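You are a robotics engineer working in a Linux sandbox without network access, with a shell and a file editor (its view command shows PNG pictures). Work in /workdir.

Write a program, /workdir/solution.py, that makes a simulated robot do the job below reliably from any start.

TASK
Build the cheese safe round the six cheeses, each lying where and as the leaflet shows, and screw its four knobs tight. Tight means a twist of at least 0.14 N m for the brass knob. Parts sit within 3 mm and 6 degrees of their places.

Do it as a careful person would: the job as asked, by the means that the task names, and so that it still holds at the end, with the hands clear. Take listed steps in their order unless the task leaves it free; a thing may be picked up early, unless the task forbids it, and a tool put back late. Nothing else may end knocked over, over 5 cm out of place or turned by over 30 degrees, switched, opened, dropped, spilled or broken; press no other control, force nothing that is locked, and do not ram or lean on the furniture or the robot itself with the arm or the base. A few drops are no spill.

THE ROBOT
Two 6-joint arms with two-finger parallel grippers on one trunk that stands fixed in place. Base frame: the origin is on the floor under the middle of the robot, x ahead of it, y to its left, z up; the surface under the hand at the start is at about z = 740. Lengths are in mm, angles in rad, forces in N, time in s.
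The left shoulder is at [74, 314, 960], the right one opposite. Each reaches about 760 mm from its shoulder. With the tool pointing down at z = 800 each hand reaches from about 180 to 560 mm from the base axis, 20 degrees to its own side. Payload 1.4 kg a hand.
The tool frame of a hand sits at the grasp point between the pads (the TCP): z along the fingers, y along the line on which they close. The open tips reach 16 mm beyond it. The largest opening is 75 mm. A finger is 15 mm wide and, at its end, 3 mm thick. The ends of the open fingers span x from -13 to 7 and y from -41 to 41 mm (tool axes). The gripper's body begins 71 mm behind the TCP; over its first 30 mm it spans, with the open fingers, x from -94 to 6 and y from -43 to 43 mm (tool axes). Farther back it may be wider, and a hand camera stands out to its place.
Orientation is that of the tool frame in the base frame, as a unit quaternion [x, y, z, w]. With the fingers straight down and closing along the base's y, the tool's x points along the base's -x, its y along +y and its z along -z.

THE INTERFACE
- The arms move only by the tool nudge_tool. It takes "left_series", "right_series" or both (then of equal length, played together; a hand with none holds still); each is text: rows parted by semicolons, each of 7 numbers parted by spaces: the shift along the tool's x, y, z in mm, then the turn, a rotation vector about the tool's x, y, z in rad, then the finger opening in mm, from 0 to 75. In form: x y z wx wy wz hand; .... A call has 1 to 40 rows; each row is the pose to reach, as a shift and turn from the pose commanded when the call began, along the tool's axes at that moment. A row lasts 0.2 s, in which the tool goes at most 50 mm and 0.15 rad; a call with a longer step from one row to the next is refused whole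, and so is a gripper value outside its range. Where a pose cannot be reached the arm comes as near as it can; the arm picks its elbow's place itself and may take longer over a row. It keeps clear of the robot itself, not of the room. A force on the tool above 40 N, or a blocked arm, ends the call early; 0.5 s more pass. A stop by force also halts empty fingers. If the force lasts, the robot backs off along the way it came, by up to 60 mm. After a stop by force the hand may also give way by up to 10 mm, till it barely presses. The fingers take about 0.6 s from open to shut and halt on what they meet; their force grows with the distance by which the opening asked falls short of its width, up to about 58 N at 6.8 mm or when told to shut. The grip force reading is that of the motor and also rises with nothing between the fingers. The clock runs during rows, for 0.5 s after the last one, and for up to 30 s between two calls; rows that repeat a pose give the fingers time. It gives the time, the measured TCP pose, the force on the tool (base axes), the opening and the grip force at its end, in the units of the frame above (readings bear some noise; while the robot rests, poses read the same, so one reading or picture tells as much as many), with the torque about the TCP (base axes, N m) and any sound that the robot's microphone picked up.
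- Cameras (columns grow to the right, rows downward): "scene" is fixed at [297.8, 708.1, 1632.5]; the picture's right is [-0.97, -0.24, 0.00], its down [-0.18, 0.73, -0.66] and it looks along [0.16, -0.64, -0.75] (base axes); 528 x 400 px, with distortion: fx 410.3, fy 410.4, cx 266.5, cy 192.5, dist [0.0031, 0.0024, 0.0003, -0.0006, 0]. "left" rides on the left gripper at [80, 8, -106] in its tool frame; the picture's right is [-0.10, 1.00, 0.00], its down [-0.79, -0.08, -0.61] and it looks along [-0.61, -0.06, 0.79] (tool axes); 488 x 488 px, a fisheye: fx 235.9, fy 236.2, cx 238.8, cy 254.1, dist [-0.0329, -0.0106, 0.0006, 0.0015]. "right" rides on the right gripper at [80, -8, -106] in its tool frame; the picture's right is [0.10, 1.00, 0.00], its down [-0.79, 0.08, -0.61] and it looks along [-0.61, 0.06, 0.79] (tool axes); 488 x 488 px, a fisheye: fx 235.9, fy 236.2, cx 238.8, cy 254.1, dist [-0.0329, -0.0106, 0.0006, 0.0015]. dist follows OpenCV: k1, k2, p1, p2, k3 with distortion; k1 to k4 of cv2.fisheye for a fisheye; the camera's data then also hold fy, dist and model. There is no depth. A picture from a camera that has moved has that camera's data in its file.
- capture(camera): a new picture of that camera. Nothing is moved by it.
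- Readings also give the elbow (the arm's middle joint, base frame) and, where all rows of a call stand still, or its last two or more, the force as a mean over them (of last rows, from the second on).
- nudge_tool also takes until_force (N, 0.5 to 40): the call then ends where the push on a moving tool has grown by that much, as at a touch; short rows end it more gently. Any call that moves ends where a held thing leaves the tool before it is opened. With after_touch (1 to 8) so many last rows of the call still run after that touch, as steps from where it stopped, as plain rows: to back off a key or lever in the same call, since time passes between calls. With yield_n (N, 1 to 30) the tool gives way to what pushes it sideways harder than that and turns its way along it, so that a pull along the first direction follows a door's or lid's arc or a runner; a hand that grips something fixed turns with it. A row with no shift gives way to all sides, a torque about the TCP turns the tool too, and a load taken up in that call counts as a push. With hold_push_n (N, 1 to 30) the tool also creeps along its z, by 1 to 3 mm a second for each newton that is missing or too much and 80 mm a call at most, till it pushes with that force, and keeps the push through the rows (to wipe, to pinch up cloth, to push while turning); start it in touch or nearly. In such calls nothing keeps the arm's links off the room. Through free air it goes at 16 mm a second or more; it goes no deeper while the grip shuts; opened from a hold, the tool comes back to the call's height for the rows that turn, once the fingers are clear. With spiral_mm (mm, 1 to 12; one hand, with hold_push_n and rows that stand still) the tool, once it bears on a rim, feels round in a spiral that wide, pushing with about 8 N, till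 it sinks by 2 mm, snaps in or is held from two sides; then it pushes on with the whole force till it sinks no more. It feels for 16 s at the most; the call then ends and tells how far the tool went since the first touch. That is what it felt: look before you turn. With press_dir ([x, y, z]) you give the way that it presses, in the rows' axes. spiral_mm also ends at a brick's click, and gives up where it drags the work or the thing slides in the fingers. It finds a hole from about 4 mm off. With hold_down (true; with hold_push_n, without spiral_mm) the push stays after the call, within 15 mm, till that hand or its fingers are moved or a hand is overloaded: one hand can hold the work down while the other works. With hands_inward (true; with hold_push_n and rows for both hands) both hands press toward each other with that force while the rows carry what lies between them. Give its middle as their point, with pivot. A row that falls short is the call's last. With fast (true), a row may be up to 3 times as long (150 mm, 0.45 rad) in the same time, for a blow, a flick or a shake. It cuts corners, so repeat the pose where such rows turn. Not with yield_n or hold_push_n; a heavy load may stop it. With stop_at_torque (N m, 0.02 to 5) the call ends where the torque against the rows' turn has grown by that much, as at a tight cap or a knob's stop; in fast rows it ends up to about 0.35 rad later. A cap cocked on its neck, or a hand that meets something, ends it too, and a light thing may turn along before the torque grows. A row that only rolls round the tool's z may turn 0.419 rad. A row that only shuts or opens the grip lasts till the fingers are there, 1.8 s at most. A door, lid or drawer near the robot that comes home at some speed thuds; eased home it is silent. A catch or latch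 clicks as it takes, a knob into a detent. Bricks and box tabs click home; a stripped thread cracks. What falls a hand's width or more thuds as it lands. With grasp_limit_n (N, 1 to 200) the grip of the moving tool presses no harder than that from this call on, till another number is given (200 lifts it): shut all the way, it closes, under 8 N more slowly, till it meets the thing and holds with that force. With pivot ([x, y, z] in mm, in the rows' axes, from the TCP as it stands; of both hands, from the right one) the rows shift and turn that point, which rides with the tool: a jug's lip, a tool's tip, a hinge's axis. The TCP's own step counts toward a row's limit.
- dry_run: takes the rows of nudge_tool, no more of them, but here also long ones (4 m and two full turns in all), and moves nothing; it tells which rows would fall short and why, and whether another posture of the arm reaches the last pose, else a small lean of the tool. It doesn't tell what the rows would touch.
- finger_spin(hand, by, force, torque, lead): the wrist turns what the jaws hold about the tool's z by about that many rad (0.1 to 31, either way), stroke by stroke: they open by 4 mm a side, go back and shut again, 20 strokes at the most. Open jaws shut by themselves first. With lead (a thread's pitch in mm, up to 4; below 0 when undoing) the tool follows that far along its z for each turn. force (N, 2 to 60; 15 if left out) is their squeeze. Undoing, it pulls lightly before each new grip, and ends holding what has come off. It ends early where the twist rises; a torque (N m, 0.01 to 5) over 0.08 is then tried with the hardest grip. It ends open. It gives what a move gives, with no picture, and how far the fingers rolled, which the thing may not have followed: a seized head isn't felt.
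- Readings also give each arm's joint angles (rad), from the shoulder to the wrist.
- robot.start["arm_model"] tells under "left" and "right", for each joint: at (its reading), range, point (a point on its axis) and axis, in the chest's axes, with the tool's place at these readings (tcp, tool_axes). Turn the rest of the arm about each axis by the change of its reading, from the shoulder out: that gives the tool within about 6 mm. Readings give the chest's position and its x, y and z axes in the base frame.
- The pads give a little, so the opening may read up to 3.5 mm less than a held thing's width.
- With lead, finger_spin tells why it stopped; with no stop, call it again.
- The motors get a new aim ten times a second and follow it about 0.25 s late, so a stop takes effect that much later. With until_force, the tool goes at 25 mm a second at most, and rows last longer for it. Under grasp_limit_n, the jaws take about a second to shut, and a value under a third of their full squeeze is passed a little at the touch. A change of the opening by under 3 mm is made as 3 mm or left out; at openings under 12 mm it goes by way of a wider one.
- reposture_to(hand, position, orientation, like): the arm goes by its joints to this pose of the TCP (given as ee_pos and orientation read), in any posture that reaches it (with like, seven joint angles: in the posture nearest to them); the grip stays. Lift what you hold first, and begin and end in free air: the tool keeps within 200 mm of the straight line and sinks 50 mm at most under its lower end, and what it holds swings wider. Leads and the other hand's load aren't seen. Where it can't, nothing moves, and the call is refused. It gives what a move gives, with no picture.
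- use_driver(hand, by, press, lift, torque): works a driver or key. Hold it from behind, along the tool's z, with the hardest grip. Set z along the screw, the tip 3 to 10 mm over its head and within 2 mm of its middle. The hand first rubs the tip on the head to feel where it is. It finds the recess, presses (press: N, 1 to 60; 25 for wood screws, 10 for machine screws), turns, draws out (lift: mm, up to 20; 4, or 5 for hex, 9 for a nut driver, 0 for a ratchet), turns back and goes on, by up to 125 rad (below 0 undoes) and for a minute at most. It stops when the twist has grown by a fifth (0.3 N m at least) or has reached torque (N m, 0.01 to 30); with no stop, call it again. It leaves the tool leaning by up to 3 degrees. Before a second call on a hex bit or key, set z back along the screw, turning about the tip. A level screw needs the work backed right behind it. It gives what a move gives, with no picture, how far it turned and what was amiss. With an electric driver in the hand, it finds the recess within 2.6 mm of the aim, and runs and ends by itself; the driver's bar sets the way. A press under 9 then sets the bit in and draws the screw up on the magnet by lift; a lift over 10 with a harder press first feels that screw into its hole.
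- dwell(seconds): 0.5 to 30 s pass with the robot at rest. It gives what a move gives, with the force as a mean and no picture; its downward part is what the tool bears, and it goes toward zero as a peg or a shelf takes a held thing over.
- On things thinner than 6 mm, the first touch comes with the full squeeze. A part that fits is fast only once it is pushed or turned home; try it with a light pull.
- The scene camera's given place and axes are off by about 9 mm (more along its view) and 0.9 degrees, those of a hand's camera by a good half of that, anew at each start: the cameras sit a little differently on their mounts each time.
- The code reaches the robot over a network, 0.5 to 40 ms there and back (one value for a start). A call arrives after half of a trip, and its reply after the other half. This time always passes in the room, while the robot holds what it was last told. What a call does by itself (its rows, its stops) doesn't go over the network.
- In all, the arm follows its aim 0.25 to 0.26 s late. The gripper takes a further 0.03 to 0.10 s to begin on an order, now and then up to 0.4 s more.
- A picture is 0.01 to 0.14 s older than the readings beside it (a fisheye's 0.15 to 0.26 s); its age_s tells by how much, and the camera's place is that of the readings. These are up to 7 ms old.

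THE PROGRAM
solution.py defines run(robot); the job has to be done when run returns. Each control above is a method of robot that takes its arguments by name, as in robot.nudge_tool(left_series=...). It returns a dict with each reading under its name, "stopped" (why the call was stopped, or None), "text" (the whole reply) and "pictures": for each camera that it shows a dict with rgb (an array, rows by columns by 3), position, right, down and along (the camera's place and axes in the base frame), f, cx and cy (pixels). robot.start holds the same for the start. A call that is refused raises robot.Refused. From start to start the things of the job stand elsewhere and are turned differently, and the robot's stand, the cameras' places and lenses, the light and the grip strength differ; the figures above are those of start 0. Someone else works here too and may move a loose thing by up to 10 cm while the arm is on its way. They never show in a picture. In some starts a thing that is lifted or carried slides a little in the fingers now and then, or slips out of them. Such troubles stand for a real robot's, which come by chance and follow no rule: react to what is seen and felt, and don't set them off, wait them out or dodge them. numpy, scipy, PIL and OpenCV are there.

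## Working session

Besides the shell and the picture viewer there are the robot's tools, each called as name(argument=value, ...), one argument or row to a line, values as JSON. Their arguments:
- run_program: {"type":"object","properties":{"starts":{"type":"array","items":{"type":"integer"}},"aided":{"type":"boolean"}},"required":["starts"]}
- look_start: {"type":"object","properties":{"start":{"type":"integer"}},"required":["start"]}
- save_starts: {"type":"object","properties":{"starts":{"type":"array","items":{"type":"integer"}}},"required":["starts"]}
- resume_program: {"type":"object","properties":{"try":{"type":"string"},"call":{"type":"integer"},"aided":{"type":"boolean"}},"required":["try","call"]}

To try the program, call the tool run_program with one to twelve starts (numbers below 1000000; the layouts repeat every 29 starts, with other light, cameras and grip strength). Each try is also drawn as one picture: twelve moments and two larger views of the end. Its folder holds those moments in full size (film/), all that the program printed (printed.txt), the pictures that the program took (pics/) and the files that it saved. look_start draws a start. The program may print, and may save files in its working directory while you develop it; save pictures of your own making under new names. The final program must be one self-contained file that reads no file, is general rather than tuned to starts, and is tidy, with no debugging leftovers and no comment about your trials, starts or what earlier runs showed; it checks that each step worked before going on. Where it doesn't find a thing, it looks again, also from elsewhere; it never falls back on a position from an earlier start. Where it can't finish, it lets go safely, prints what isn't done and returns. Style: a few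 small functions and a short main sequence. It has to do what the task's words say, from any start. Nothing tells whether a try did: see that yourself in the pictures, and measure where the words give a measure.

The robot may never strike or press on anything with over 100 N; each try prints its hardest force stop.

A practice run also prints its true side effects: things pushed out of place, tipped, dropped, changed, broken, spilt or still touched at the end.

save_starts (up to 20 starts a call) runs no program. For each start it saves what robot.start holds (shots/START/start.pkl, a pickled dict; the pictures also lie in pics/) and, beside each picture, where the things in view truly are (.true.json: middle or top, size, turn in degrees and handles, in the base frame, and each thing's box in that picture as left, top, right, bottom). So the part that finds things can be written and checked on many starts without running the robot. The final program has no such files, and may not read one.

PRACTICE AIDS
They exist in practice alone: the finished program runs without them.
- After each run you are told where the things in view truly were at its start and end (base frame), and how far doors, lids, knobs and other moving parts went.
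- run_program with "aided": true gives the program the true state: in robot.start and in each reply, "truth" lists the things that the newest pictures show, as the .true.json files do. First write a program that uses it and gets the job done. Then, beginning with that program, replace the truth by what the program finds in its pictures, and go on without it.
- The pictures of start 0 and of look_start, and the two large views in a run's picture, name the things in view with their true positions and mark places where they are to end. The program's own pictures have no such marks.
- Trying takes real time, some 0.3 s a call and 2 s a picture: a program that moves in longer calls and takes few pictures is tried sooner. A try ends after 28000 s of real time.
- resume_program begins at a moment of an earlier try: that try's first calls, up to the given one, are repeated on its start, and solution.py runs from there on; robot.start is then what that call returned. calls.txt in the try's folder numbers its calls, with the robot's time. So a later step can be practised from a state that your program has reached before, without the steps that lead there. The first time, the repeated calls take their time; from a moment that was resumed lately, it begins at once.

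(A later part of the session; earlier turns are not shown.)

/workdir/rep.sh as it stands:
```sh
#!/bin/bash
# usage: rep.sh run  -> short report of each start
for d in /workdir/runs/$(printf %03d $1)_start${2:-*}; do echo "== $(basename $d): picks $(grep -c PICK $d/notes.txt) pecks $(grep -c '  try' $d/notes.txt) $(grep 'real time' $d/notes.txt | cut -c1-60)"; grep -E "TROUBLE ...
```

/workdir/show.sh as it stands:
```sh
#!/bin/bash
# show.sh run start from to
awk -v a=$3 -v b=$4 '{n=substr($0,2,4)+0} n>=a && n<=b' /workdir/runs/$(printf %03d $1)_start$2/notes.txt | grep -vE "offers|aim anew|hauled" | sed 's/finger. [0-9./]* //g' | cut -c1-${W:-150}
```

```bash
cd /workdir; cat src/c_belief.py src/d_find.py
```

```text
# ---------------------------------------------------------------- what is known, and how pictures improve it

def spread(*values):
    """Six standard deviations from three in mm and three in degrees."""
    return np.array(values, float) * (1, 1, 1, DEG, DEG, DEG)


def lying(shift, turn):
    return spread(shift, shift, 0.25, 0.15, 0.15, turn)


class Belief:
    """The mean and covariance of all small unknown errors: of the arms, the cameras and the things."""

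    def __init__(self):
        self.mean, self.cov = np.zeros(0), np.zeros((0, 0))
        self.things, self.arms, self.table = [], [], np.all(np.abs(GRID - (470, -50)) < (340, 600), 2)

    def add(self, sigma):
        index = slice(len(self.mean), len(self.mean) + len(sigma))
        self.mean, self.cov = np.pad(self.mean, (0, len(sigma))), np.pad(self.cov, (0, len(sigma)))
        self.loosen(index, sigma)
        return index

    def loosen(self, index, sigma):
        self.cov = self.cov.copy()
        self.cov[index, index] += np.diag(np.square(sigma))

    def reset(self, index, sigma):
        self.mean[index] = self.cov[index] = self.cov[:, index] = 0
        self.loosen(index, sigma)

    def learn(self, slope, surprise, sigma):
        """Takes in one measurement that grows with the unknowns by `slope`."""
        gain = self.cov @ slope / (slope @ self.cov @ slope + sigma ** 2)
        self.mean, self.cov = self.mean + gain * surprise, self.cov - np.outer(gain, slope @ self.cov)

    def bodies(self):
        known = [t for t in self.things if t.known and getattr(t.parent, "known", True)]
        return known + [part for arm in self.arms for part in arm.parts]


class Frame:
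    """An uncertain pose that rides on a parent frame (None: the room)."""

    def __init__(self, belief, kind=None):
        self.belief, self.kind, self.shape, self.index = belief, kind, SHAPES.get(kind), belief.add(np.zeros(6))
        self.parent, self.pivot, self.rest, self.known = None, np.eye(4), np.eye(4), False
        self.trail, self.losses = [], 0

    def put(self, parent, local, sigma, pivot=None):
        self.parent, self.pivot, self.known = parent, local if pivot is None else pivot, True
        self.rest = inv(self.pivot) @ local
        self.belief.reset(self.index, sigma)
        return self

    def loosen(self, sigma):
        self.belief.loosen(self.index, sigma)

    def lose(self, shift=0.0):
        """Notes that a thing has to be looked for, and where it was last."""
        self.trail, self.losses = self.trail[-1:] + [shifted(self.pose(), shift)], self.losses + 1
        self.put(None, self.pose(), np.zeros(6)).known = False

    def local(self):
        return self.pivot @ twist(self.belief.mean[self.index]) @ self.rest

    def pose(self):
        return self.local() if self.parent is None else self.parent.pose() @ self.local()

    def middle(self):
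        return apply(self.pose(), self.shape.middle)

    def top(self):
        return apply(self.pose(), self.shape.cloud)[:, 2].max()

    def tilt(self):
        return np.arccos(np.clip(self.pose()[2, 2], -1, 1))

    def jacobian(self):
        """How the frame moves in the room (as a twist) with each unknown."""
        J = np.zeros((6, len(self.belief.mean))) if self.parent is None else self.parent.jacobian()
        G = self.pose() @ inv(self.rest)
        R = G[:3, :3]
        J[:, self.index] = np.block([[R, np.cross(G[:3, 3], R.T).T], [0 * R, R]])
        return J

    def rides_on(self, frame):
        return self is frame or (self.parent is not None and self.parent.rides_on(frame))

    def with_riders(self):
        return [t for t in self.belief.things if t is self or (t.known and t.rides_on(self))]


def capped(turns, limit=0.15):
    return turns / np.maximum(np.abs(turns).max(-1, keepdims=True) / limit, 1)


class Linkage:
    """An arm whose true joint angles differ from the readings.

    They do so by offsets, by sag, by slack that comes and goes, and by a trim: turns of the joints, capped in size,
    that shift the tool so that the readings are about true where the hand points down ahead of the shoulder.
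    """

    OFFSET = np.array([0.35, 0.35, 0.4, 3.8, 1.6, 3.5]) * DEG
    SAG = np.array([0.0, 0.05, 0.04, 0.3, 0.45, 0.3]) * DEG
    SLACK = np.array([0.13, 0.08, 0.1, 0.2, 0.2, 0.3]) * DEG

    def __init__(self, belief, side, q, mount):
        self.belief, self.side, self.q, self.mount, self.tints = belief, side, q, mount, []
        self.offset, self.sag, self.slack, self.trim = (
            belief.add(sigma) for sigma in (self.OFFSET, 0.7 * self.SAG, self.SLACK, (3, 2.5, 3)))
        self.foot, self.camera = Frame(belief), Frame(belief).put(self, mount, spread(4, 4, 5, 0.4, 0.4, 0.4))
        self.parts = [Frame(belief, kind).put(self, np.eye(4), np.zeros(6)) for kind in ("finger+", "finger-", "palm")]
        self.foot.put(None, np.eye(4), spread(1.5, 1.5, 1.5, 0.25, 0.35, 0), pose((60, 300 * side, 920)))
        belief.mean[self.foot.index] = spread(0, 0, 0, 0, -0.85, 0)
        tie = np.eye(len(belief.mean))
        tie[self.trim, self.offset] = -motions(*chain(side, ik(side, pose((400, 300 * side, 800), DOWN))))[:3]
        belief.cov = tie @ belief.cov @ tie.T
        self.set_reading(q, 75.0)
        belief.arms.append(self)

    def set_reading(self, q, width):
        b, keep = self.belief, np.exp(-np.abs(q - self.q).sum() / 0.6)
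        b.mean[self.slack] *= keep
        b.cov[self.slack] *= keep
        b.cov[:, self.slack] *= keep
        b.cov[self.slack, self.slack] += np.diag(self.SLACK ** 2 * (1 - keep ** 2))
        self.q, self.width, self.cache = q, width, (None, None)
        for finger, sign in zip(self.parts, (1, -1)):
            finger.pivot = pose(sign * width / 2 * EY)

    def error(self, q):
        """How far the joints truly lie from these readings, and how that grows with the sag and with the trim."""
        x, links = self.belief.mean, chain(self.side, q)
        load = gravity(*links)
        trims = capped((x[self.trim] + np.eye(4, 3)) @ np.linalg.inv(motions(*links) + 1e-9 * np.eye(6))[:, :3].T)
        return x[self.offset] + x[self.slack] + (self.SAG + x[self.sag]) * load + trims[3], load, trims[:3] - trims[3]

    def links_at(self, q):
        """The true joint points, joint axes and tool pose for some readings."""
        F, (points, axes, T) = self.foot.pose(), chain(self.side, q + self.error(q)[0])
        return apply(F, points), axes @ F[:3, :3].T, F @ T

    def links(self):
        if self.cache[0] != self.belief.mean.tobytes():
            self.cache = self.belief.mean.tobytes(), self.links_at(self.q)
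        return self.cache[1]

    def pose(self):
        return self.links()[2]

    def jacobian(self):
        (points, axes, _), (_, load, trims) = self.links(), self.error(self.q)
        J, S = self.foot.jacobian(), motions(points, axes, np.eye(4))
        J[:, self.offset], J[:, self.slack], J[:, self.sag], J[:, self.trim] = S, S, S * load, S @ trims.T
        return J

    def rides_on(self, frame):
        return self is frame


def link_balls(points, axes):
    """Centres and radii of balls that cover an arm from its shoulder to its wrist."""
    upper, fore = np.linspace(points[1], points[2], 6), np.linspace(points[2], points[3], 7)
    return np.vstack([upper, fore, points[4], points[4] + 45 * unit(np.cross(points[4] - points[3], axes[3]))]), 45.0


def tone(rgb):
    """Log brightness, log red over blue, and greenness."""
    r, g, b = np.moveaxis(np.log(rgb + 10), -1, 0)
    return np.stack([np.log(rgb.mean(-1) + 10), r - b, g - (r + b) / 2], -1)


class Picture:
    """A fisheye picture, with the readings of both arms at its time."""

    def __init__(self, data, arm):
        self.arm, self.readings = arm, [(a.q, a.width) for a in arm.belief.arms]
        self.focal, self.centre = np.array([data["f"], data["fy"]]), np.array([data["cx"] + 1.3, data["cy"] + 0.3])
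        self.dist, self.raw = data["dist"], data["rgb"]
        self.rgb = cv2.GaussianBlur(self.raw.astype(np.float32), (0, 0), 0.6)
        tones = tone(self.rgb[20:230:3, 60:430:3]).reshape(-1, 3)
        arm.tints.append(np.percentile(tones[tones[:, 0] >= np.median(tones[:, 0]), 1], 20))
        self.cast = np.array([0, np.median(arm.tints) + 0.29, 0])

    def recall(self):
        """Sets the arms' models as they stood for this picture."""
        for arm, reading in zip(self.arm.belief.arms, self.readings):
            arm.set_reading(*reading)
        return self

    def project(self, X):
        r = np.hypot(X[..., 0], X[..., 1]) + 1e-9
        angle = np.arctan2(r, X[..., 2])
        bent = angle * np.polyval([*self.dist[::-1], 1], np.minimum(angle, 1.5) ** 2)
        return X[..., :2] * (bent / r)[..., None] * self.focal + self.centre

    def shows(self, uv):
        return np.linalg.norm(uv - 243.5, axis=-1) < 233

    def tones(self, rgb):
        return tone(rgb) - self.cast * np.clip((252 - rgb.max(-1, keepdims=True)) / 20, 0, 1)

    def colours(self, uv):
        return cv2.remap(self.rgb, uv.astype(np.float32), None, cv2.INTER_CUBIC).clip(0, 255)


def cast_rays(picture, rays, owner=None, solid=None):
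    """Distance, paint and upward share of the normal of what each ray meets first, its own solid aside."""
    belief, eye = picture.arm.belief, picture.arm.camera.pose()[:3, 3]
    depth = np.where(rays[:, 2] < -0.05, (TABLE - eye[2]) / np.minimum(rays[:, 2], -0.05), 1e4)
    on_table = belief.table[cells(eye + depth[:, None] * rays)]
    paint, upward = np.where(on_table, PAINT["table"], PAINT["vague"]), np.ones(len(rays))
    for body in belief.bodies():
        T = body.pose()
        origin, local = apply(inv(T), eye), rays @ T[:3, :3]
        for k, s in enumerate(body.shape.solids):
            to_centre = s.centre - origin
            near = np.maximum(local @ to_centre, 0) ** 2 > to_centre @ to_centre - s.radius ** 2
            near = np.flatnonzero(near if owner is None else near & ((owner != id(body)) | (solid != k)))
            if len(near):
                t, normal = s.hit(origin, local[near])
                first = t < depth[near]
                near = near[first]
                depth[near], paint[near], upward[near] = t[first], s.paint, normal[first] @ T[2, :3]
    for arm in belief.arms:
        if arm is not picture.arm:
            centres, radius = link_balls(*arm.links()[:2])
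            t = rays @ (centres - eye).T
            t = np.where((t > 0) & (np.sum((centres - eye) ** 2, 1) - t ** 2 < radius ** 2), t, np.inf).min(1)
            paint[t < depth] = PAINT["vague"]
            depth = np.minimum(depth, t)
    return depth, paint, upward


def shade(x):
    """What is added to tones and their spreads so far ahead of the robot, whose shadow may fall there."""
    return np.multiply.outer(np.clip((260 - x) / 50, 0, 1), (-0.7, 0, 0, 0.6, 0.1, 0.04))


def expected(paint, upward, P):
    tones = TONES[paint] + shade(P[:, 0]) * ((P[:, 2] < TABLE + 80) & (paint != PAINT["black"]))[:, None]
    tones[:, 0] -= np.where(paint == PAINT["black"], 0, 0.7 * (1 - np.clip(upward, 0, 1)))
    return tones


def distinct(sides):
    """Whether the tones on the two sides of each edge differ enough to be sure that it shows."""
    return np.linalg.norm((sides[:, 0, :3] - sides[:, 1, :3]) / (0.3, 0.3, 0.15), axis=1) > 1


def visible_edges(picture, bodies, faint=False):
    """For each body, the edge points in view and the tones expected on their left and right."""
    C, rows = picture.arm.camera.pose(), []
    for body in bodies:
        T, s = body.pose(), body.shape
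        to_eye = apply(inv(T), C[:3, 3]) - s.points
        far = np.linalg.norm(to_eye, axis=1)
        left, right = np.sum(s.left * to_eye, 1) / far, np.sum(s.right * to_eye, 1) / far
        use = (np.maximum(left, right) > 0) & (s.crease | (np.minimum(left, right) < 0)) & (far < 750)
        use &= picture.shows(picture.project(apply(inv(C) @ T, s.points))) & (s.paint != PAINT["vague"])
        i = np.flatnonzero(use)
        rows.append((i, np.full(len(i), id(body)), s.solid[i], s.paint[i], -unit(to_eye[i]) @ T[:3, :3].T, far[i],
                     np.column_stack([left[i], right[i]]), np.column_stack([s.left[i], s.right[i]]).reshape(-1, 2, 3) @ T[2, :3]))
    index, owner, solid, paint, rays, far, facing, upward = map(np.concatenate, zip(*rows))
    depth, behind, behind_up = cast_rays(picture, rays, owner, solid)
    sides = np.stack([expected(np.where(faces, paint, behind), np.where(faces, up, behind_up), C[:3, 3] + (rays.T * far).T)
                      for faces, up in zip(facing.T > 0, upward.T)], 1)
    sliver = (facing.min(1) > 0) & (facing.min(1) < 0.12)
    seen = (depth > far - 2.0) & (distinct(sides) | faint) & ~sliver
    seen &= (behind != PAINT["vague"]) | (depth > far + 10) | (facing.min(1) > 0)
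    return {b: (index[m], sides[m]) for b in bodies for m in [seen & (owner == id(b))] if m.sum() >= 6}


def edges_in_view(picture, bodies):
    return sum(len(index) for index, _ in visible_edges(picture, bodies).values())


def edge_geometry(picture, body, index):
    """Where edge points fall in the picture, the edges' normals there, and how they shift with a twist of the body."""
    C, T = picture.arm.camera.pose(), body.pose()
    X = apply(T, body.shape.points[index])
    seen = apply(inv(C), X)
    uv = picture.project(seen)
    slope = (picture.project(seen[:, None] + 0.01 * C[:3, :3]) - uv[:, None]) / 0.01
    along = unit(np.einsum("ni,nij->nj", body.shape.along[index] @ T[:3, :3].T, slope))
    normal = along[:, ::-1] * (-1, 1)
    g = np.einsum("nij,nj->ni", slope, normal)
    return uv, normal, np.hstack([g, np.cross(X, g)])


def search_edges(picture, uv, normal, sides, sigma):
    """The likeliest edge on each normal: its offset in pixels and the belief in it."""
    reach = int(2.5 * sigma.max()) + 2
    steps = np.arange(-2 * reach - 4, 2 * reach + 5) / 2
    profile = picture.colours(uv[:, None] + steps[:, None] * normal[:, None])
    tones, steps = picture.tones(profile), steps[4:-4]
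    rise = np.linalg.norm(profile[:, 2:] - profile[:, :-2], axis=2)
    before, here, after = rise[:, 2:-4], rise[:, 3:-3], rise[:, 4:-2]
    offset = steps + 0.25 * np.clip((after - before) / np.maximum(2 * here - before - after, 1e-6), -1, 1)
    offset -= 0.2 * np.tanh(2 * (tones[:, :-8, 0] - tones[:, 8:, 0]))
    strength = (here / (profile[:, 4:-4].mean(2) + 25) / 0.1) ** 2
    misfit = sum(np.minimum((((t - sides[:, k, None, :3]) / sides[:, k, None, 3:]) ** 2).sum(2), 9)
                 for k, t in enumerate((tones[:, :-8], tones[:, 8:])))
    chance = ((here > before) & (here >= after)) * strength / (1 + strength) * np.exp(-misfit / 4)
    chance *= np.exp(-0.5 * (offset / sigma[:, None]) ** 2)
    best = np.arange(len(uv)), chance.argmax(1)
    return offset[best], chance[best] / (chance.sum(1) + 0.04)


def fit(picture, bodies, rounds=7, widest=12.0, jolt=0.0):
    """Fits the bodies' edges to the picture, updates the belief, and tells how well each body matched (0 to 1)."""
< truncated lines 315-350 >
...ores.values()), belief.mean, belief.cov))
    match, belief.mean, belief.cov = max(results, key=lambda result: result[0])
    return match




# ---------------------------------------------------------------- finding things

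CELL = 3.0
GRID = np.stack(np.meshgrid(np.arange(90, 880, CELL), np.arange(-760, 690, CELL), indexing="ij"), -1)
TURNS = {"knob": 12, "white": 12, "yellow": 12, "square": 4, "pyramid": 4, "heart": 1, "post": 1}  # else two look alike
NEAR_TURNS = {"post": 4, "post rack": 2, "panel rack": 2}  # so many turns look nearly alike
FALLS = {  # how a thing can lie other than upright: tipped by so many degrees, after a turn by so many
    "knob": [(90, 0), (180, 0)], "white": [(90, 0)], "yellow": [(90, 0)], "square": [(90, 0)],
    "pyramid": [(113, 0), (180, 0)], "heart": [(90, 45), (90, 270)], "log": [(a, 0) for a in range(60, 181, 24)],
    "post": [(30, 0), (60, 0), (90, 0)], **dict.fromkeys(PANELS, [(25, 90), (55, 90), (90, 90)])}
Guess = namedtuple("Guess", "pose sigma bonus")
Offer = namedtuple("Offer", "worth match kind guess pose")


def cells(P):
    """The cells of the grid under some points."""
    index = np.int32((P[..., :2] - GRID[0, 0]) / CELL + 0.5).clip(0, np.array(GRID.shape[:2]) - 1)
    return index[..., 0], index[..., 1]


def covered(things, T=None):
    """The cells under some things, or under one in another pose."""
    mask = np.zeros(GRID.shape[:2], np.uint8)
    for thing in things:
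        corners = np.column_stack(cells(apply(thing.pose() if T is None else T, thing.shape.box))[::-1])
        cv2.fillConvexPoly(mask, cv2.convexHull(np.int32(corners)), 1)
    return mask > 0


def distances(mask):
    """How far each cell of the grid lies inside a mask."""
    return cv2.distanceTransform(np.uint8(mask), cv2.DIST_L2, 3) * CELL


def heights(things):
    """A map of how high the table and the tops of some things are."""
    tops = np.full(GRID.shape[:2], TABLE)
    for thing in things:
        top = apply(thing.pose(), thing.shape.solids[0].rings[-1, 0])[2] if thing.kind in SLABS else thing.top()
        tops = np.maximum(tops, top * (distances(covered([thing])) > 5))
    return tops


def resting(shape, R=np.eye(3)):
    """The pose in which a turned shape touches the plane z = 0, with its middle over the origin."""
    return pose(-np.append((R @ shape.middle)[:2], (shape.cloud @ R[2]).min()), R)


def toppled(shape, T, ground):
    """A pose set down on uneven ground as it is, and, if that lowers it, tilted as far as it would fall."""
    turns = np.vstack([(0, 0), *(disc(a * DEG, n=16) for a in range(3, 41, 3))])
    poses = np.array([pose(apply(T, shape.middle), rot((a, b, 0)) @ T[:3, :3]) for a, b in turns]) @ pose(-shape.middle)
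    P = placed(shape.cloud, poses)
    lift = (ground[cells(P)] - P[..., 2]).max(1)
    return [shifted(poses[k], lift[k] * EZ) for k in sorted({0, (lift + 4 * np.hypot(*turns.T)).argmin()})]


def painted(picture, bodies):
    """The paint of each pixel that these bodies or the other arm cover, the last on top; elsewhere 0."""
    C, paints = picture.arm.camera.pose(), np.zeros(picture.raw.shape[:2], np.uint8)
    clouds = [(apply(inv(C) @ b.pose(), s.rings.reshape(-1, 3)), s.paint) for b in bodies for s in b.shape.solids]
    for arm in picture.arm.belief.arms:
        if arm is not picture.arm:
            centres, radius = link_balls(*arm.links()[:2])
            clouds += [(c + radius * np.vstack([np.eye(3), -np.eye(3)]), PAINT["vague"]) for c in apply(inv(C), centres)]
    for X, paint in clouds:
        if np.linalg.norm(X.mean(0)) > 50 and X[:, 2].min() > -40:
            X = X[::len(X) // 40 + 1]
            cv2.fillConvexPoly(paints, cv2.convexHull(np.int32(picture.project((X[:, None] + X).reshape(-1, 3)))), paint)
    return cv2.dilate(paints, np.ones((3, 3)))


def like_paint(tones, paint, x=np.inf):
    mean, sigma = np.split(TONES[paint] + shade(x) * (1, 1, 1, 0.5, 1, 1), 2, -1)
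    return 1 / (1 + (np.sum(((tones - mean) / sigma / (1.8, 1.3, 1.3)) ** 2, -1) / 6) ** 2)


def like_table(tones, clear):
    """How much each pixel looks like the table, in the light or in shadow."""
    blues = tones[clear & (np.abs(tones[..., 1] + 0.3) < 0.12) & (tones[..., 0] > 4)]
    light, blue, green = np.median(np.vstack([blues, TONES[PAINT["table"], :3]]), 0)
    dark = 10 / np.exp(tones[..., 0])
    misfit = ((np.maximum(tones[..., 1] - blue * (1 - dark + 10 / np.exp(light)), 0) / (0.08 + 0.3 * dark)) ** 2
              + ((tones[..., 2] - green) / (0.04 + 0.2 * dark)) ** 2 + (np.maximum(tones[..., 0] - light, 0) / 0.25) ** 4)
    return 1 / (1 + (misfit / 4) ** 2)


def top_view(thing, rest):
    """Marks (x, y, height, paint) on a resting thing and its riders as seen from above, and on the table round it."""
    cloud = apply(rest, thing.shape.points)
    low, high = cloud.min(0)[:2] - 14, cloud.max(0)[:2] + 14
    step = np.clip((high - low).max() / 60, 1, 3)
    xy = np.stack(np.meshgrid(*(np.arange(a, b, step) for a, b in zip(low, high)), indexing="ij"), -1)
    height, paint = np.zeros(xy.shape[:2]), np.zeros(xy.shape[:2], np.uint8)
    rays = unit(np.dstack([xy, np.full(xy.shape[:2], -1e5)])).reshape(-1, 3)
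    for part in thing.with_riders():
        T = inv(part.pose()) @ thing.pose() @ inv(rest)
        for solid in part.shape.solids:
            z = 1e5 + (solid.hit(apply(T, 1e5 * EZ), rays @ T[:3, :3].T)[0] * rays[:, 2]).reshape(height.shape)
            paint[z > height], height = solid.paint, np.maximum(height, z)
    depth, away = (cv2.distanceTransform(np.uint8(m), cv2.DIST_L2, 3) * step for m in (paint > 0, paint == 0))
    marks, some = np.dstack([xy, np.round(height / 8) * 8, paint]), np.random.default_rng(0).permutation
    rim = (depth > 2) & ((depth < 10) | (paint == PAINT["mat"]) | (height > 100))
    rim &= (paint != PAINT["hole"]) & (paint != PAINT["vague"]) & ((paint != PAINT["brass"]) | (height.max() < 100))
    inside = np.vstack([some(marks[(paint == p) & rim])[:60] for p in np.unique(paint[rim])])
    around = some(marks[(away > 3) & (away < 9)])[:50]
    around[:, 2] = np.round(min(cloud[:, 2].max(), 56) / 12) * 8
    return ([(x, y, z, int(p)) for x, y, z, p in group] for group in (inside, around))


class Overhead:
    """Maps from above: how much each spot, at a given height, looks like a given paint in some pictures.

    Known things are left out, but for slabs that something may lie on: where these are bare, they count as table.
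    """

    def __init__(self, pictures):
        bodies = pictures[0].arm.belief.bodies()
        standing = [b for b in bodies if not isinstance(b.parent, Linkage)]
        slabs = [b for b in standing if b.kind in SLABS]
        self.ground, self.tops, self.views, self.maps = heights(slabs), heights(standing), [], {}
        for picture in pictures:
            C, tones = picture.recall().arm.camera.pose(), picture.tones(picture.rgb)
            clear = picture.shows(np.moveaxis(np.indices(tones.shape[:2]), 0, 2))
            clear &= painted(picture, [b for b in bodies if b not in slabs]) == 0
            paints = painted(picture, sorted(slabs, key=Frame.top))
            bare = np.maximum(like_table(tones, clear), np.minimum(1.5 * like_paint(tones, paints), 0.85) * (paints > 0))
            self.views.append((picture, C, np.float32(np.dstack([tones, bare, clear]))))

    def likeness(self, paint, height):
        if (paint, height) not in self.maps:
            total, weights = 0.005 * (paint == PAINT["table"]), 0.01
            for picture, C, layers in self.views:
                X = np.float32(apply(inv(C), np.dstack([GRID, self.ground + height])))
                far, seen = np.linalg.norm(X, axis=2), cv2.remap(layers, np.float32(picture.project(X)), None, 1)
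                weight, table = seen[..., 4] * (350 / far) ** 3 * (C[2, 3] - TABLE) / far, seen[..., 3]
                like = (1.4 * table if paint == PAINT["table"]
                        else (1 - table ** 2) * like_paint(seen[..., :3], paint, GRID[:, :1, 0]))
                total, weights = total + weight * like, weights + weight
            self.maps[paint, height] = np.float32(np.minimum(total / weights, 1))
        return self.maps[paint, height]

    def table_top(self, things):
        """Where the table's top is, with all that lies on it."""
        seen = cv2.morphologyEx(np.uint8(self.likeness(PAINT["table"], 0) > 0.5), cv2.MORPH_OPEN, np.ones((3, 3)))
        _, labels, stats, _ = cv2.connectedComponentsWithStats(seen)
        top = (labels == 1 + stats[1:, -1].argmax()) | covered(things)
        ends = top[:, np.abs(GRID[0, :, 1]) > 470].sum(1)  # between the ends, the robot's stand is as blue as the table
        top[:np.flatnonzero(ends[:100] < ends[100:150].mean() / 2).max(initial=0) + 1] = top[:, [0, -1]] = False
        return cv2.morphologyEx(np.pad(np.uint8(top), 20), cv2.MORPH_CLOSE, np.ones((35, 35)))[20:-20, 20:-20] > 0

    def candidates(self, thing, allowed, count, fall=(0, 0)):
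        """The poses at which the maps look most like the thing, upright or fallen, and how much they do."""
        rest = resting(thing.shape, rot(fall[0] * DEG * EY) @ rot(fall[1] * DEG * EZ))
        inside, around = top_view(thing, rest)
        folds = 1 if fall[0] % 180 else TURNS.get(thing.kind, 2)
        yaws = np.arange(0, 360 / folds if folds < 12 else 1, 4 if np.ptp(thing.shape.box, axis=0).max() > 120 else 12) * DEG

        def match(marks, yaw):
            total = np.zeros(np.add(GRID.shape[:2], 120), np.float32)
            for x, y, height, paint in marks:
                i, j = 60 - np.round(rot(yaw * EZ)[:2, :2] @ (x, y) / CELL).astype(int)
                total[i:i + len(GRID), j:j + GRID.shape[1]] += self.likeness(paint, height)
            return total[60:-60, 60:-60] / len(marks)
        scores = np.empty((len(yaws), *allowed.shape), np.float32)
        for k, yaw in enumerate(yaws):
            scores[k] = (match(inside, yaw) * match(around, yaw)) ** 2 * allowed
        for _ in range(count):
            k, i, j = np.unravel_index(scores.argmax(), scores.shape)
            if scores[k, i, j] > 0.02:
                yield flat(*GRID[i, j], self.ground[i, j], yaws[k]) @ rest, scores[k, i, j]
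            turn = np.abs(np.angle(np.exp(1j * folds * (yaws - yaws[k])))) / folds
            scores[turn < 0.5, max(i - 5, 0):i + 6, max(j - 5, 0):j + 7] = 0

    def standing(self, thing, count, sigma=lying(3, 5)):
        """Guesses at where a thing stands upright on the table."""
        others = [t for t in thing.belief.things if t.known and t.parent is None]
        table = self.table_top(others)
        free = ~covered(others) & (np.cumsum(table.any(1))[:, None] > 10 if thing.kind in SLABS else table)
        return [Guess(T, sigma, 0.3 * likeness) for T, likeness in self.candidates(thing, free, count + 3)]

    def anywhere(self, thing, count, allowed):
        """Guesses at where and how a thing has come to lie."""
        falls = [(0, 0)] + FALLS.get(thing.kind, [])
        found = [option for fall in falls for option in self.candidates(thing, allowed, count, fall)]
        found += [(flat(*(T[:2, 3] + aside), 0, yaw_of(T)), 0) for T in thing.trail[-1:] for aside in [0, *disc(10, n=6)]]
        guesses = []
        for T, likeness in found:
            bonus = 0.1 * likeness - 0.03 * (T[2, 2] < 0.9)
            poses = toppled(thing.shape, T, self.tops)
            if likeness or not poses[1:]:
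                guesses.append(Guess(T if likeness else poses[0], lying(4, 6), bonus))
            if poses[1:]:
                guesses += [Guess(leaning, spread(4, 4, 4, 8, 8, 6), bonus - 0.04) for leaning in poses]
        return guesses


def try_pose(thing, guess, pictures):
    """Fits a thing from a guessed pose in the pictures that show it best, and tells how well it matched."""
    T, group, worth = guess.pose, thing.with_riders(), []
    thing.put(None, T, guess.sigma, flat(*apply(T, thing.shape.middle)[:2], T[2, 3], yaw_of(T)))
    for picture in pictures:
        far = np.linalg.norm(picture.recall().arm.camera.pose()[:3, 3] - T[:3, 3])
        worth.append(edges_in_view(picture, group) / far ** 2)
    best = [pictures[i] for i in np.argsort(worth)[::-1][:3] if worth[i] > 0]
    effort = (12, 12) if guess.sigma[0] > 10 else (7, 5)
    return overall([score for picture in best for score in fit(picture.recall(), group, *effort).values()])


def offers_for(thing, guesses, pictures):
    """How well each guess turns out, the best first; the belief stays as it was."""
    belief, offers = thing.belief, []
    for guess in guesses:
        saved = belief.mean.copy(), belief.cov.copy()
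        match = try_pose(thing, guess, pictures)
        offers.append(Offer(match + guess.bonus, match, thing.kind, guess, thing.pose()))
        (belief.mean, belief.cov), thing.known = saved, False
    return sorted(offers, key=lambda offer: -offer.worth)


def improved(thing, offers, pictures):
    """Tries the best offers again, turned and shifted, for things that look nearly the same then."""
    def variants(offers, asides):
        return [o.guess._replace(pose=o.pose @ flat(*aside, 0, 2 * np.pi * k / n))
                for o in offers for aside in asides for k in range(n)]
    n = NEAR_TURNS.get(thing.kind, 0)
    for step in range(5 * bool(n and offers)):
        before = offers[0]
        guesses = variants(offers[:1], disc(14, n=6)) if step > 1 else variants(offers[:4 - 2 * step], [(0, 0)])
        offers = sorted(offers + offers_for(thing, guesses, pictures), key=lambda offer: -offer.worth)
        if step and offers[0].match > 0.7 or step > 1 and offers[0].worth < before.worth + 0.02:
            break
    return offers


def find(things, pictures, least, guesser=Overhead.standing, **options):
    """Looks for things in some pictures; the best matches claim their places first."""
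    for thing in things:
        thing.known = False
    if not things or not pictures:
        return
    overhead, offers = Overhead(pictures), []
    for kind in dict.fromkeys(t.kind for t in things):
        thing, *more = [t for t in things if t.kind == kind]
        guesses = guesser(overhead, thing, 1 + len(more), **options)
        offers += improved(thing, offers_for(thing, guesses, pictures), pictures)
    for offer in sorted(offers, key=lambda offer: -offer.worth):
        thing = next((t for t in things if t.kind == offer.kind and not t.known), None)
        rivals = [t.middle() for t in things[0].belief.things if t.known and (t in things or t.kind == offer.kind)]
        if thing and offer.match > least and all(np.linalg.norm(p - apply(offer.pose, thing.shape.middle)) > 19 for p in rivals):
            try_pose(thing, offer.guess, pictures)
    note("  offers", [(o.kind, round(o.match, 2), o.pose[:3, 3].round(), round(np.arccos(o.pose[2, 2] * .99999) / DEG), round(yaw_of(o.pose) / DEG)) for o in sorted(offers, key=lambda o: -o[0])[:5] if len(things) < 4])
```

```bash
cd /workdir; N=22 W=140 ./rep.sh 48 16; N=26 W=140 ./rep.sh 48 24; cat dev.py | head -70
```

```text
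== 048_start16: picks 31 pecks 7 [ 852  1726] real time 2894.09 cpu 507.72 MB 314
[ 111   226] !! stopped in row 8 (right hand): the held thing left the tool
[ 112   227] TROUBLE stopped in row 8 (right hand): the held thing left the tool
[ 118   243] SEARCH knob [334.  47. 740.]  [338.8  49.3 751.1 -76.   64.7  76. ] 90.01
[ 124   265] SEARCH knob [337.  60. 751.] close [338.3  48.3 751.2 -75.7  64.8  75.8] 89.95
[ 149   321] SEARCH knob [279. 205. 740.]  [275.7 200.2 740.2  -0.   -0.    0.7] 0.03
[ 156   346] SEARCH knob [276. 200. 751.] close [279.  203.6 740.2   0.    0.   -1.5] 0.03
[ 244   536] TROUBLE the heart is not where it should be
[ 248   545] SEARCH heart [ 366. -273.  740.]  [ 404.  -236.3  740.     0.     0.   -75.4] 0.03
[ 254   569] SEARCH heart [ 404. -236.  752.] close [ 403.  -235.4  740.     0.1    0.   -75.8] 0.06
[ 689  1208] !! stopped in row 5 (left hand): the held thing left the tool
[ 690  1209] trouble stopped in row 5 (left hand): the held thing left the tool
[ 691  1210] TROUBLE stopped in row 5 (left hand): the held thing left the tool
[ 695  1216] SEARCH long [595. 320. 760.] 
[ 699  1232] SEARCH long [613. 307. 760.] 
[ 703  1246] SEARCH long [680. 400. 740.]  [565.7 611.4 741.7  24.9  -0.3  -1.1] 24.94
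[ 709  1264] SEARCH long [565. 589. 791.] close [609.2 348.9 761.8  44.3  -3.3 -49.9] 42.94
[ 716  1289] TROUBLE the long is not where it should be
[ 721  1298] SEARCH long [613. 360. 740.]  [582.4 642.1 743.4  55.2  -0.3  -0.5] 55.16
[ 727  1315] SEARCH long [582. 598. 774.] close
[ 731  1331] SEARCH long [595. 320. 760.]  [591.9 643.2 737.   56.   -0.6  -0.9] 55.99
[ 737  1349] SEARCH long [591. 598. 767.] close
[ 741  1364] SEARCH long [680. 400. 740.]  [570.6 613.2 741.6  24.9   0.   -0.1] 24.88
== 048_start24: picks 29 pecks 5 [ 822  1701] real time 2681.4 cpu 427.0 MB 263
[  60   140] !! stopped in row 7 (left hand): the held thing left the tool
[  61   141] TROUBLE stopped in row 7 (left hand): the held thing left the tool
[  66   148] SEARCH yellow [398. 150. 740.]  [403.1 150.7 740.   -0.    0.    1.2] 0.02
[  72   170] SEARCH yellow [403. 151. 753.] close [402.5 151.2 740.    0.    0.    2. ] 0.01
[ 330   627] !! stopped in row 9 (right hand): the held thing left the tool
[ 331   627] trouble stopped in row 9 (right hand): the held thing left the tool
[ 332   628] TROUBLE stopped in row 9 (right hand): the held thing left the tool
[ 336   636] SEARCH heart [ 503. -438.  740.]  [ 498.3 -439.1  746.5   -5.1  -25.9  141.8] 20.03
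[ 342   667] SEARCH heart [ 496. -443.  758.] close [ 498.6 -437.3  748.1   -5.8  -26.6  142.4] 20.63
[ 349   692] !! stopped in row 5 (right hand): the held thing left the tool
[ 350   692] TROUBLE stopped in row 5 (right hand): the held thing left the tool
[ 355   702] SEARCH heart [ 499. -440.  740.]  [ 498.  -438.6  745.4   -7.8  -26.8  149.4] 20.51
[ 361   732] SEARCH heart [ 496. -442.  757.] close [ 495.9 -438.9  747.    -6.9  -25.7  149.9] 19.54
[ 372   763] !! stopped in row 13 (right hand): the held thing left the tool
[ 373   764] TROUBLE stopped in row 13 (right hand): the held thing left the tool
[ 378   773] SEARCH heart [ 423. -195.  740.]  [ 406.8 -180.7  739.9    0.     0.  -171.5] 0.03
[ 384   796] SEARCH heart [ 407. -181.  752.] close [ 406.4 -180.5  740.     0.    -0.  -171.5] 0.02
[ 454   922] !! stopped in row 8 (right hand): the held thing left the tool
[ 455   923] trouble stopped in row 8 (right hand): the held thing left the tool
[ 456   924] TROUBLE stopped in row 8 (right hand): the held thing left the tool
[ 460   931] SEARCH square [ 403. -480.  740.]  [ 390.5 -489.3  740.    -0.     0.   102.5] 0.04
[ 466   952] SEARCH square [ 391. -489.  752.] close [ 391.4 -489.8  740.    -0.    -0.    12.6] 0.04
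[ 705  1313] !! stopped in row 7 (left hand): the held thing left the tool
[ 706  1314] trouble stopped in row 7 (left hand): the held thing left the tool
[ 707  1315] TROUBLE stopped in row 7 (left hand): the held thing left the tool
[ 711  1322] SEARCH short [559. 274. 760.]  [466.2 204.7 763.7  54.7  88.8  90.4] 89.73
import glob, pickle, json, os, sys, time
from tools import montage
for f in sorted(glob.glob('/workdir/src/[a-h]_*.py')): exec(compile(open(f).read(),f,'exec'))
np.set_printoptions(precision=2,suppress=True,linewidth=170)
def start(s): return pickle.load(open('/workdir/shots/%d/start.pkl'%s,'rb'))
def log(run,s='*'): return pickle.load(open(glob.glob('/workdir/runs/%03d_start%s/log.pkl'%(run,s))[0],'rb'))
def cam_pose(p): return pose(p["position"], np.column_stack([p["right"], p["down"], p["along"]]))
def truth(s):
    T=[]
    for f in glob.glob('/workdir/shots/%d/pics/*.true.json'%(s%29)):
        for t in json.load(open(f))['things']:
            if not any(u['name']==t['name'] and np.linalg.norm(np.subtract(u['centre'],t['centre']))<3 for u in T): T.append(t)
    return T
def reading(r,h):
    T=fk(SIDE[h],np.delete(r[h+'_joint angles'],2)); T[:3,3]=r[h+'_ee_pos']; return T
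def world(r):
    b=Belief(); arms={}
    for h in SIDE:
        T=reading(r,h); arms[h]=Linkage(b,SIDE[h],ik(SIDE[h],T),inv(T)@cam_pose(r['pictures'][h]))
    return b,arms
def take(arm,p,w=75.0):
    arm.set_reading(ik(arm.side,cam_pose(p)@inv(arm.mount)),w); return Picture(p,arm)
def overlay(pic,bodies,scale=3,box=None,found=True):
    im=(255*(pic.raw[...,::-1]/255.)**.75).astype(np.uint8)
    if box is None: box=(0,0,488,488)
    x0,y0,x1,y1=box
    im=cv2.resize(im[y0:y1,x0:x1],None,fx=scale,fy=scale,interpolation=cv2.INTER_CUBIC)
    for b,(i,s) in visible_edges(pic,bodies).items():
        uv,n,J=edge_geometry(pic,b,i); o,w=search_edges(pic,uv,n,s,np.full(len(i),.7))
        for p,ww in zip(uv,w):
            cv2.circle(im,tuple((((p-(x0,y0)+.5)*scale-.5)*16).astype(int)),16 if scale<5 else 24,(0,255,0) if ww>.5 else (0,0,255),-1,cv2.LINE_AA,4)
    return im[::-1,::-1].copy()
def crop(pic,body,bodies=None,size=480):
    uv=pic.project(apply(inv(pic.arm.camera.pose())@body.pose(),body.shape.points)); c=(uv.min(0)+uv.max(0))/2; r=int(min(243,(uv.max(0)-uv.min(0)).max()/2+6))
    c=np.clip(c,r,488-r).astype(int)
    im=overlay(pic,bodies or [body],size/(2*r),(c[0]-r,c[1]-r,c[0]+r,c[1]+r)); return cv2.resize(im,(size,size))
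KIND={'short gauze panel':'short','marble base':'base','wooden roof':'roof','round white cheese':'white','log cheese':'log','slatted shelf':'shelf','heart cheese':'heart','long gauze panel':'long','grooved post':'post','pyramid cheese':'pyramid','round yellow cheese':'yellow','square cheese':'square'}
def true_pose(t):
    k=KIND[t['name']]; return flat(*t['centre'][:2],t['foot_top_z'][0]+(TENON if k=='post' else 0),t['yaw']*DEG)
def from_truth(b,T):
    for t in T:
        k=KIND[t['name']]; b.things.append(Frame(b,k).put(None,true_pose(t),lying(.6,.5) if k not in('post','short','long') else spread(.6,.6,1.5,.5,.5,.5)))
    for k,ns in (('post rack',('post',)),('panel rack',('short','long'))):
        P=[t.pose() for t in b.things if t.kind in ns]
        if len(P)==4: b.things.append(Frame(b,k).put(None,flat(*np.mean(P,0)[:2,3],TABLE,yaw_of(P[0])),lying(1,.6)))
def shots(L):
    last=L[0]
    for r in L:
        if 'left_width' in r: last=r
        for h,p in r.get('pictures',{}).items():
            if h in SIDE: yield h,p,last
def retake(arms,h,p,last):
    for o in SIDE:
        if o!=h: arms[o].set_reading(ik(SIDE[o],reading(last,o)),last[o+'_width'])
    return take(arms[h],p,last[h+'_width'])
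def pixel_rays(pic,uv):
    d=(uv-pic.centre)/pic.focal; r=np.linalg.norm(d,axis=-1)+1e-9; t=r.copy()
    for _ in range(6): t=r/np.polyval([*pic.dist[::-1],1],t*t)
    return np.concatenate([d*(np.sin(t)/r)[...,None],np.cos(t)[...,None]],-1)
def paint_samples(pic):
    uv=np.stack(np.meshgrid(np.arange(0,488,2.),np.arange(0,340,2.)),-1); C=pic.arm.camera.pose()
    R=pixel_rays(pic,uv).reshape(-1,3)@C[:3,:3].T; d,p,u=cast_rays(pic,R); X=C[:3,3]+R*d[:,None]
    code=(p*3+np.where(u>.9,0,np.where(abs(u)<.35,1,2))).reshape(uv.shape[:2]).astype(np.uint8); k=np.ones((3,3),np.uint8)
    ok=((cv2.erode(code,k)==cv2.dilate(code,k))&pic.shows(uv)).ravel()&(d<600)&((p!=0)|((X[:,0]>330)&(X[:,0]<700)&(X[:,1]>-550)&(X[:,1]<450)))
    return code.ravel()[ok],tone(pic.rgb[:340:2,::2]).reshape(-1,3)[ok]
def log(run,s='*'):
    L=pickle.load(open(glob.glob('/workdir/runs/%03d_start%s/log.pkl'%(run,s))[0],'rb'))
    for r in L:
        for p in r.get('pictures',{}).values():
            if p['rgb'].ndim<3: p['rgb']=cv2.imdecode(p['rgb'],1)
```

```bash
cd /workdir; sed -n 313,354p src/c_belief.py; sed -n 70,140p dev.py; cat rp.py; ls runs/048_start16 runs/048_start16/film; W=160 ./show.sh 48 16 675 860 | grep -vE "  see|glance" | head -60
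```

```text
def fit(picture, bodies, rounds=7, widest=12.0, jolt=0.0):
    """Fits the bodies' edges to the picture, updates the belief, and tells how well each body matched (0 to 1)."""
    belief, camera = picture.arm.belief, picture.arm.camera
    prior, scores, cov = belief.mean, {}, belief.cov
    belief.mean = prior + jolt
    for n in range(rounds):
        if n in (0, rounds // 2, rounds - 2):
            edges = visible_edges(picture, bodies, n == rounds - 2)
        H, pull, eye = np.zeros_like(cov), np.zeros_like(prior), camera.jacobian()
        for body, (index, sides) in edges.items():
            uv, normal, J = edge_geometry(picture, body, index)
            A = body.jacobian() - eye
            doubt = np.sqrt(np.maximum(np.sum(J @ (A @ belief.cov @ A.T) * J, 1), 0))
            sigma = np.hypot(0.7, np.minimum(doubt, widest) * max(0, 1 - n / (rounds - 2.0)) ** 2)
            offset, weight = search_edges(picture, uv, normal, sides, sigma)
            scores[body] = weight[distinct(sides)].sum() / max(distinct(sides).sum(), 1), distinct(sides).sum()
            weight *= min(1, 25 / (weight.sum() + 1e-6)) / (0.6 * sigma) ** 2
            H += A.T @ (J.T * weight) @ J @ A
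            pull += A.T @ (J.T @ (weight * offset))
        cov = np.linalg.solve(np.eye(len(H)) + belief.cov @ H, belief.cov)
        belief.mean = prior + cov @ (pull + H @ (belief.mean - prior))
    belief.cov = (cov + cov.T) / 2
    return scores


def overall(scores):
    return sum(match * n for match, n in scores) / (sum(n for _, n in scores) + 3)


def best_fit(picture, bodies, tries, enough=0.7):
    """Fits from several starting points, drawn from the belief, till one matches well."""
    belief, rng, results = picture.arm.belief, np.random.default_rng(0), []
    mean, cov = belief.mean, belief.cov
    while len(results) < tries and not (results and results[-1][0] > enough):
        belief.mean, belief.cov = mean, cov
        jolt = rng.multivariate_normal(0 * mean, cov, check_valid="ignore") if results else 0.0
        scores = fit(picture, bodies, 12, 8 if results else 12, jolt)
        results.append((overall(scores.values()), belief.mean, belief.cov))
    match, belief.mean, belief.cov = max(results, key=lambda result: result[0])
    return match


            if p['rgb'].ndim<3: p['rgb']=cv2.imdecode(p['rgb'],1)
    return L
exec(compile(open('/workdir/src/x_log.py').read(),'x_log','exec'))
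del print; sys.tracebacklimit=-4 if 0 else 8
def note(*a):
    if "offers" not in str(a[0]) or os.environ.get("V"): print(*[round(float(x), 2) if isinstance(x, (float, np.floating)) else x for x in a])
def rdir(run,s='*'): return glob.glob('/workdir/runs/%03d_start%s'%(run,s))[0]
def ck(run,name,s='*'): return restore(rdir(run,s)+'/ck_%s.pkl'%name)
def snaps(run,ns,s='*',cols=3,size=520,kinds=None,dots=True,half=None):
    ims=[]
    for n in ns:
        j,rows=pickle.load(open(rdir(run,s)+'/snaps/%04d.pkl'%n,'rb')); im=(255*(cv2.imdecode(j,1)/255.)**.7).astype(np.uint8)
        sel=[r[1] for r in rows if (r[0] in kinds if kinds else not r[0].startswith('finger'))] or [np.array([[0,0],[487,487.]])]
        uv=np.vstack(sel); c=(uv.min(0)+uv.max(0))/2; r=half or int(min(243,(uv.max(0)-uv.min(0)).max()/2+25)); c=np.clip(c,r,488-r).astype(int); k=size/(2*r)
        im=cv2.resize(im[c[1]-r:c[1]+r,c[0]-r:c[0]+r],(size,size),interpolation=cv2.INTER_CUBIC)
        for kind,uv,w in rows*dots:
            for p,ww in zip(uv,w): cv2.circle(im,tuple((((p-c+r+.5)*k-.5)*16).astype(int)),18,(0,255,0) if ww>.5 else (0,0,255),-1,cv2.LINE_AA,4)
        ims.append(im[::-1,::-1].copy())
    montage(ims,cols,labels=ns)
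def plan_view(job,k=.6):
    im=np.where(job.table[...,None],(90,60,40),(20,20,20)).astype(np.uint8); im=cv2.resize(im,None,fx=3*k,fy=3*k,interpolation=0)
    for t in sorted([t for t in job.things if t.known],key=lambda t:t.pose()[2,3]+t.shape.high[2]):
        P=cv2.convexHull(((apply(t.pose(),t.shape.cloud)[:,1::-1]-GRID[0,0,::-1])*k).astype(np.int32)); cv2.polylines(im,[P],True,(255,255,255),1)
    im=im[::-1,::-1].copy()
    for t in job.things:
        if t.known and t.kind in SMALL:
            p=(t.pose()[1::-1,3]-GRID[0,0,::-1])*k; cv2.putText(im,t.kind[:2],(int(im.shape[1]-p[0]-7),int(im.shape[0]-p[1]+3)),0,.35,(0,255,255),1)
    return im
"""Replay helpers: pictures and readings of a run"""
from dev import *
import study2
class Replay:
    def __init__(s,run,start,name):
        s.job=ck(run,name,start); s.L={r['n']:r for r in log(run,start)}; s.P={r['n']:(last,f) for r,last,f in study2.pictures(run,start)}
    def at(s,n):
        while 'left_width' not in s.L[n]: n-=1
        for a in s.job.arms: a.read(s.L[n])
    def pic(s,n):
        last,f=s.P[n]; arm=s.job.left if 'left' in os.path.basename(f) else s.job.right
        s.at(n); return take(arm,study2.load(f),last[arm.hand+'_width'])
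    def truth(s,n,name): return [t for t in study2.things(s.L[n]) if name in t['name']]
runs/048_start16:
calls.txt
ck_based.pkl
ck_cleared.pkl
ck_failed.pkl
ck_heart366.pkl
ck_log394.pkl
ck_long644.pkl
ck_long679.pkl
ck_look118.pkl
ck_look124.pkl
ck_look149.pkl
ck_look156.pkl
ck_look248.pkl
ck_look254.pkl
ck_look695.pkl
ck_look699.pkl
ck_look703.pkl
ck_look709.pkl
ck_look721.pkl
ck_look727.pkl
ck_look731.pkl
ck_look737.pkl
ck_look741.pkl
ck_look747.pkl
ck_look760.pkl
ck_look766.pkl
ck_look778.pkl
ck_look782.pkl
ck_look788.pkl
ck_look800.pkl
ck_look804.pkl
ck_look808.pkl
ck_look814.pkl
ck_look822.pkl
ck_look828.pkl
ck_look839.pkl
ck_look845.pkl
ck_post444.pkl
ck_post474.pkl
ck_post508.pkl
ck_post541.pkl
ck_pyramid216.pkl
ck_pyramid305.pkl
ck_shelf332.pkl
ck_short571.pkl
ck_short607.pkl
ck_square416.pkl
ck_survey.pkl
ck_white241.pkl
ck_white254.pkl
ck_yellow277.pkl
film.png
log.pkl
notes.txt
printed.txt
snaps
solution.py
[ 676  1189]   home [ 0.8 -0.2 -0.9 -0.3 -0.3 -0.1] [-0.38 -0.93 -1.53]
[ 679  1192]   left at [ 0.1 -1.5 -0.1 -0.8  0.  -0.1]
[ 679  1192] CHECKPOINT long679
[ 679  1192] PICK long 2.57 left tilt 39.69 w 8 [612.2 309.1] 0.55 -> [367.7  92.9 764.2  -0.    0.   -1.1] 0.26 39.99
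[ 681  1198]   moved [ 2.1  0.  -0.1  0.3 -0.2 -0.4]
[ 683  1201]   at grasp [-0.2 -0.4 -0.1  0.1  0.1 -0.1] lag [ 0.07 -2.48  0.08]
[ 684  1203]   grip 7.5 26.7 [ 0.3  -2.48  1.55]
[ 688  1206]   in hand [ 1.58 -0.56  1.31  0.04  2.79  1.21] lag [ 0.62 -3.08  3.  ] 7.5 26.7
[ 689  1208] !! stopped in row 5 (left hand): the held thing left the tool; the commanded pose is now the measured one []
[ 690  1209] trouble stopped in row 5 (left hand): the held thing left the tool; the commanded pose is now the measured one
[ 691  1210] TROUBLE stopped in row 5 (left hand): the held thing left the tool; the commanded pose is now the measured one
[ 695  1216] CHECKPOINT look695
[ 695  1216] SEARCH long [595. 320. 760.] 
[ 699  1232] CHECKPOINT look699
[ 699  1232] SEARCH long [613. 307. 760.] 
[ 703  1246] CHECKPOINT look703
[ 703  1246] SEARCH long [680. 400. 740.]  [565.7 611.4 741.7  24.9  -0.3  -1.1] 24.94
[ 709  1264] CHECKPOINT look709
[ 709  1264] SEARCH long [565. 589. 791.] close [609.2 348.9 761.8  44.3  -3.3 -49.9] 42.94
[ 709  1264] PICK long 8.34 left tilt 11.57 w 8 [609.2 348.9] 42.94 -> [ 384. -130.  740.    0.    0.    0.] 0.26 34.17
[ 711  1281]   moved [ -4.3   2.7 -10.3  -0.8  -1.2  -1.1]
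[ 713  1283]   moved [ 0.8 -0.6 -3.6 -1.7 -0.6 -0.3]
[ 715  1287]   at grasp [-0.3  0.3  0.3 -0.2 -0.1  0.2] lag [ 0.13 -0.05 -0.68]
[ 716  1289]   grip 0.0 27.9 [-0.27  0.35 -0.77]
[ 716  1289] TROUBLE the long is not where it should be
[ 721  1298] CHECKPOINT look721
[ 721  1298] SEARCH long [613. 360. 740.]  [582.4 642.1 743.4  55.2  -0.3  -0.5] 55.16
[ 727  1315] CHECKPOINT look727
[ 727  1315] SEARCH long [582. 598. 774.] close
[ 731  1331] CHECKPOINT look731
[ 731  1331] SEARCH long [595. 320. 760.]  [591.9 643.2 737.   56.   -0.6  -0.9] 55.99
[ 737  1349] CHECKPOINT look737
[ 737  1349] SEARCH long [591. 598. 767.] close
[ 741  1364] CHECKPOINT look741
[ 741  1364] SEARCH long [680. 400. 740.]  [570.6 613.2 741.6  24.9   0.   -0.1] 24.88
[ 747  1382] CHECKPOINT look747
[ 747  1382] SEARCH long [571. 591. 791.] close [608.  360.6 755.8  44.1  -2.4 -50.3] 42.66
[ 747  1382] PICK long 9.1 left tilt -7.81 w 8 [608.  360.6] 42.66 -> [489. 185. 740.   0.   0. -60.] 0.26 10.0
[ 749  1400]   moved [-9.7  3.8 -8.8  0.8 -3.7 -1.3]
[ 751  1402]   moved [-3.3 -3.3 -2.2 -2.2 -0.2  0.6]
[ 754  1407]   at grasp [ 0.2  0.1 -0.  -0.1  0.2 -0. ] lag [-0.34  0.08 -0.81]
[ 755  1408]   grip 0.0 12.9 [-0.72  0.67 -0.42]
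[ 755  1408] TROUBLE the long is not where it should be
[ 760  1417] CHECKPOINT look760
[ 760  1417] SEARCH long [604. 377. 740.]  [565.  644.5 743.5  55.2  -0.3  -0.5] 55.2
[ 766  1436] CHECKPOINT look766
[ 766  1436] SEARCH long [565. 600. 774.] close [608.8 358.5 756.5  46.2  -3.3 -49.2] 44.78
[ 766  1436] PICK long 9.41 left tilt 32.37 w 8 [608.8 358.5] 44.78 -> [ 510. -151.  740.    0.    0.    0.] 0.26 65.36
[ 768  1455]   moved [ 3.9 -2.1  2.7 -0.7 -0.8 -1. ]
[ 772  1462]   at grasp [ 0.1 -1.  -0.3  0.   0.   0.1] lag [-0.95 -0.93 -0.25]
[ 773  1463]   grip 0.0 12.7 [-0.14  0.15  0.64]
[ 773  1463] TROUBLE the long is not where it should be
[ 778  1473] CHECKPOINT look778
[ 778  1473] SEARCH long [609. 353. 740.] 
[ 782  1490] CHECKPOINT look782
[ 782  1490] SEARCH long [604. 377. 740.]  [566.3 644.4 743.5  55.3  -0.2  -0.4] 55.27
[ 788  1508] CHECKPOINT look788
[ 788  1508] SEARCH long [566. 600. 774.] close [611.7 351.  755.4  45.4  -6.3 -50.7] 44.3
[ 788  1508] PICK long 10.88 left tilt -14.87 w 8 [611.7 351. ] 44.3 -> [426. 500. 740.   0.   0. -30.] 0.26 -37.47
[ 790  1527]   moved [-3.1  0.1 -2.8  2.4  3.3  0.9]ls: cannot access 'runs/048_start16/film': No such file or directory
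```

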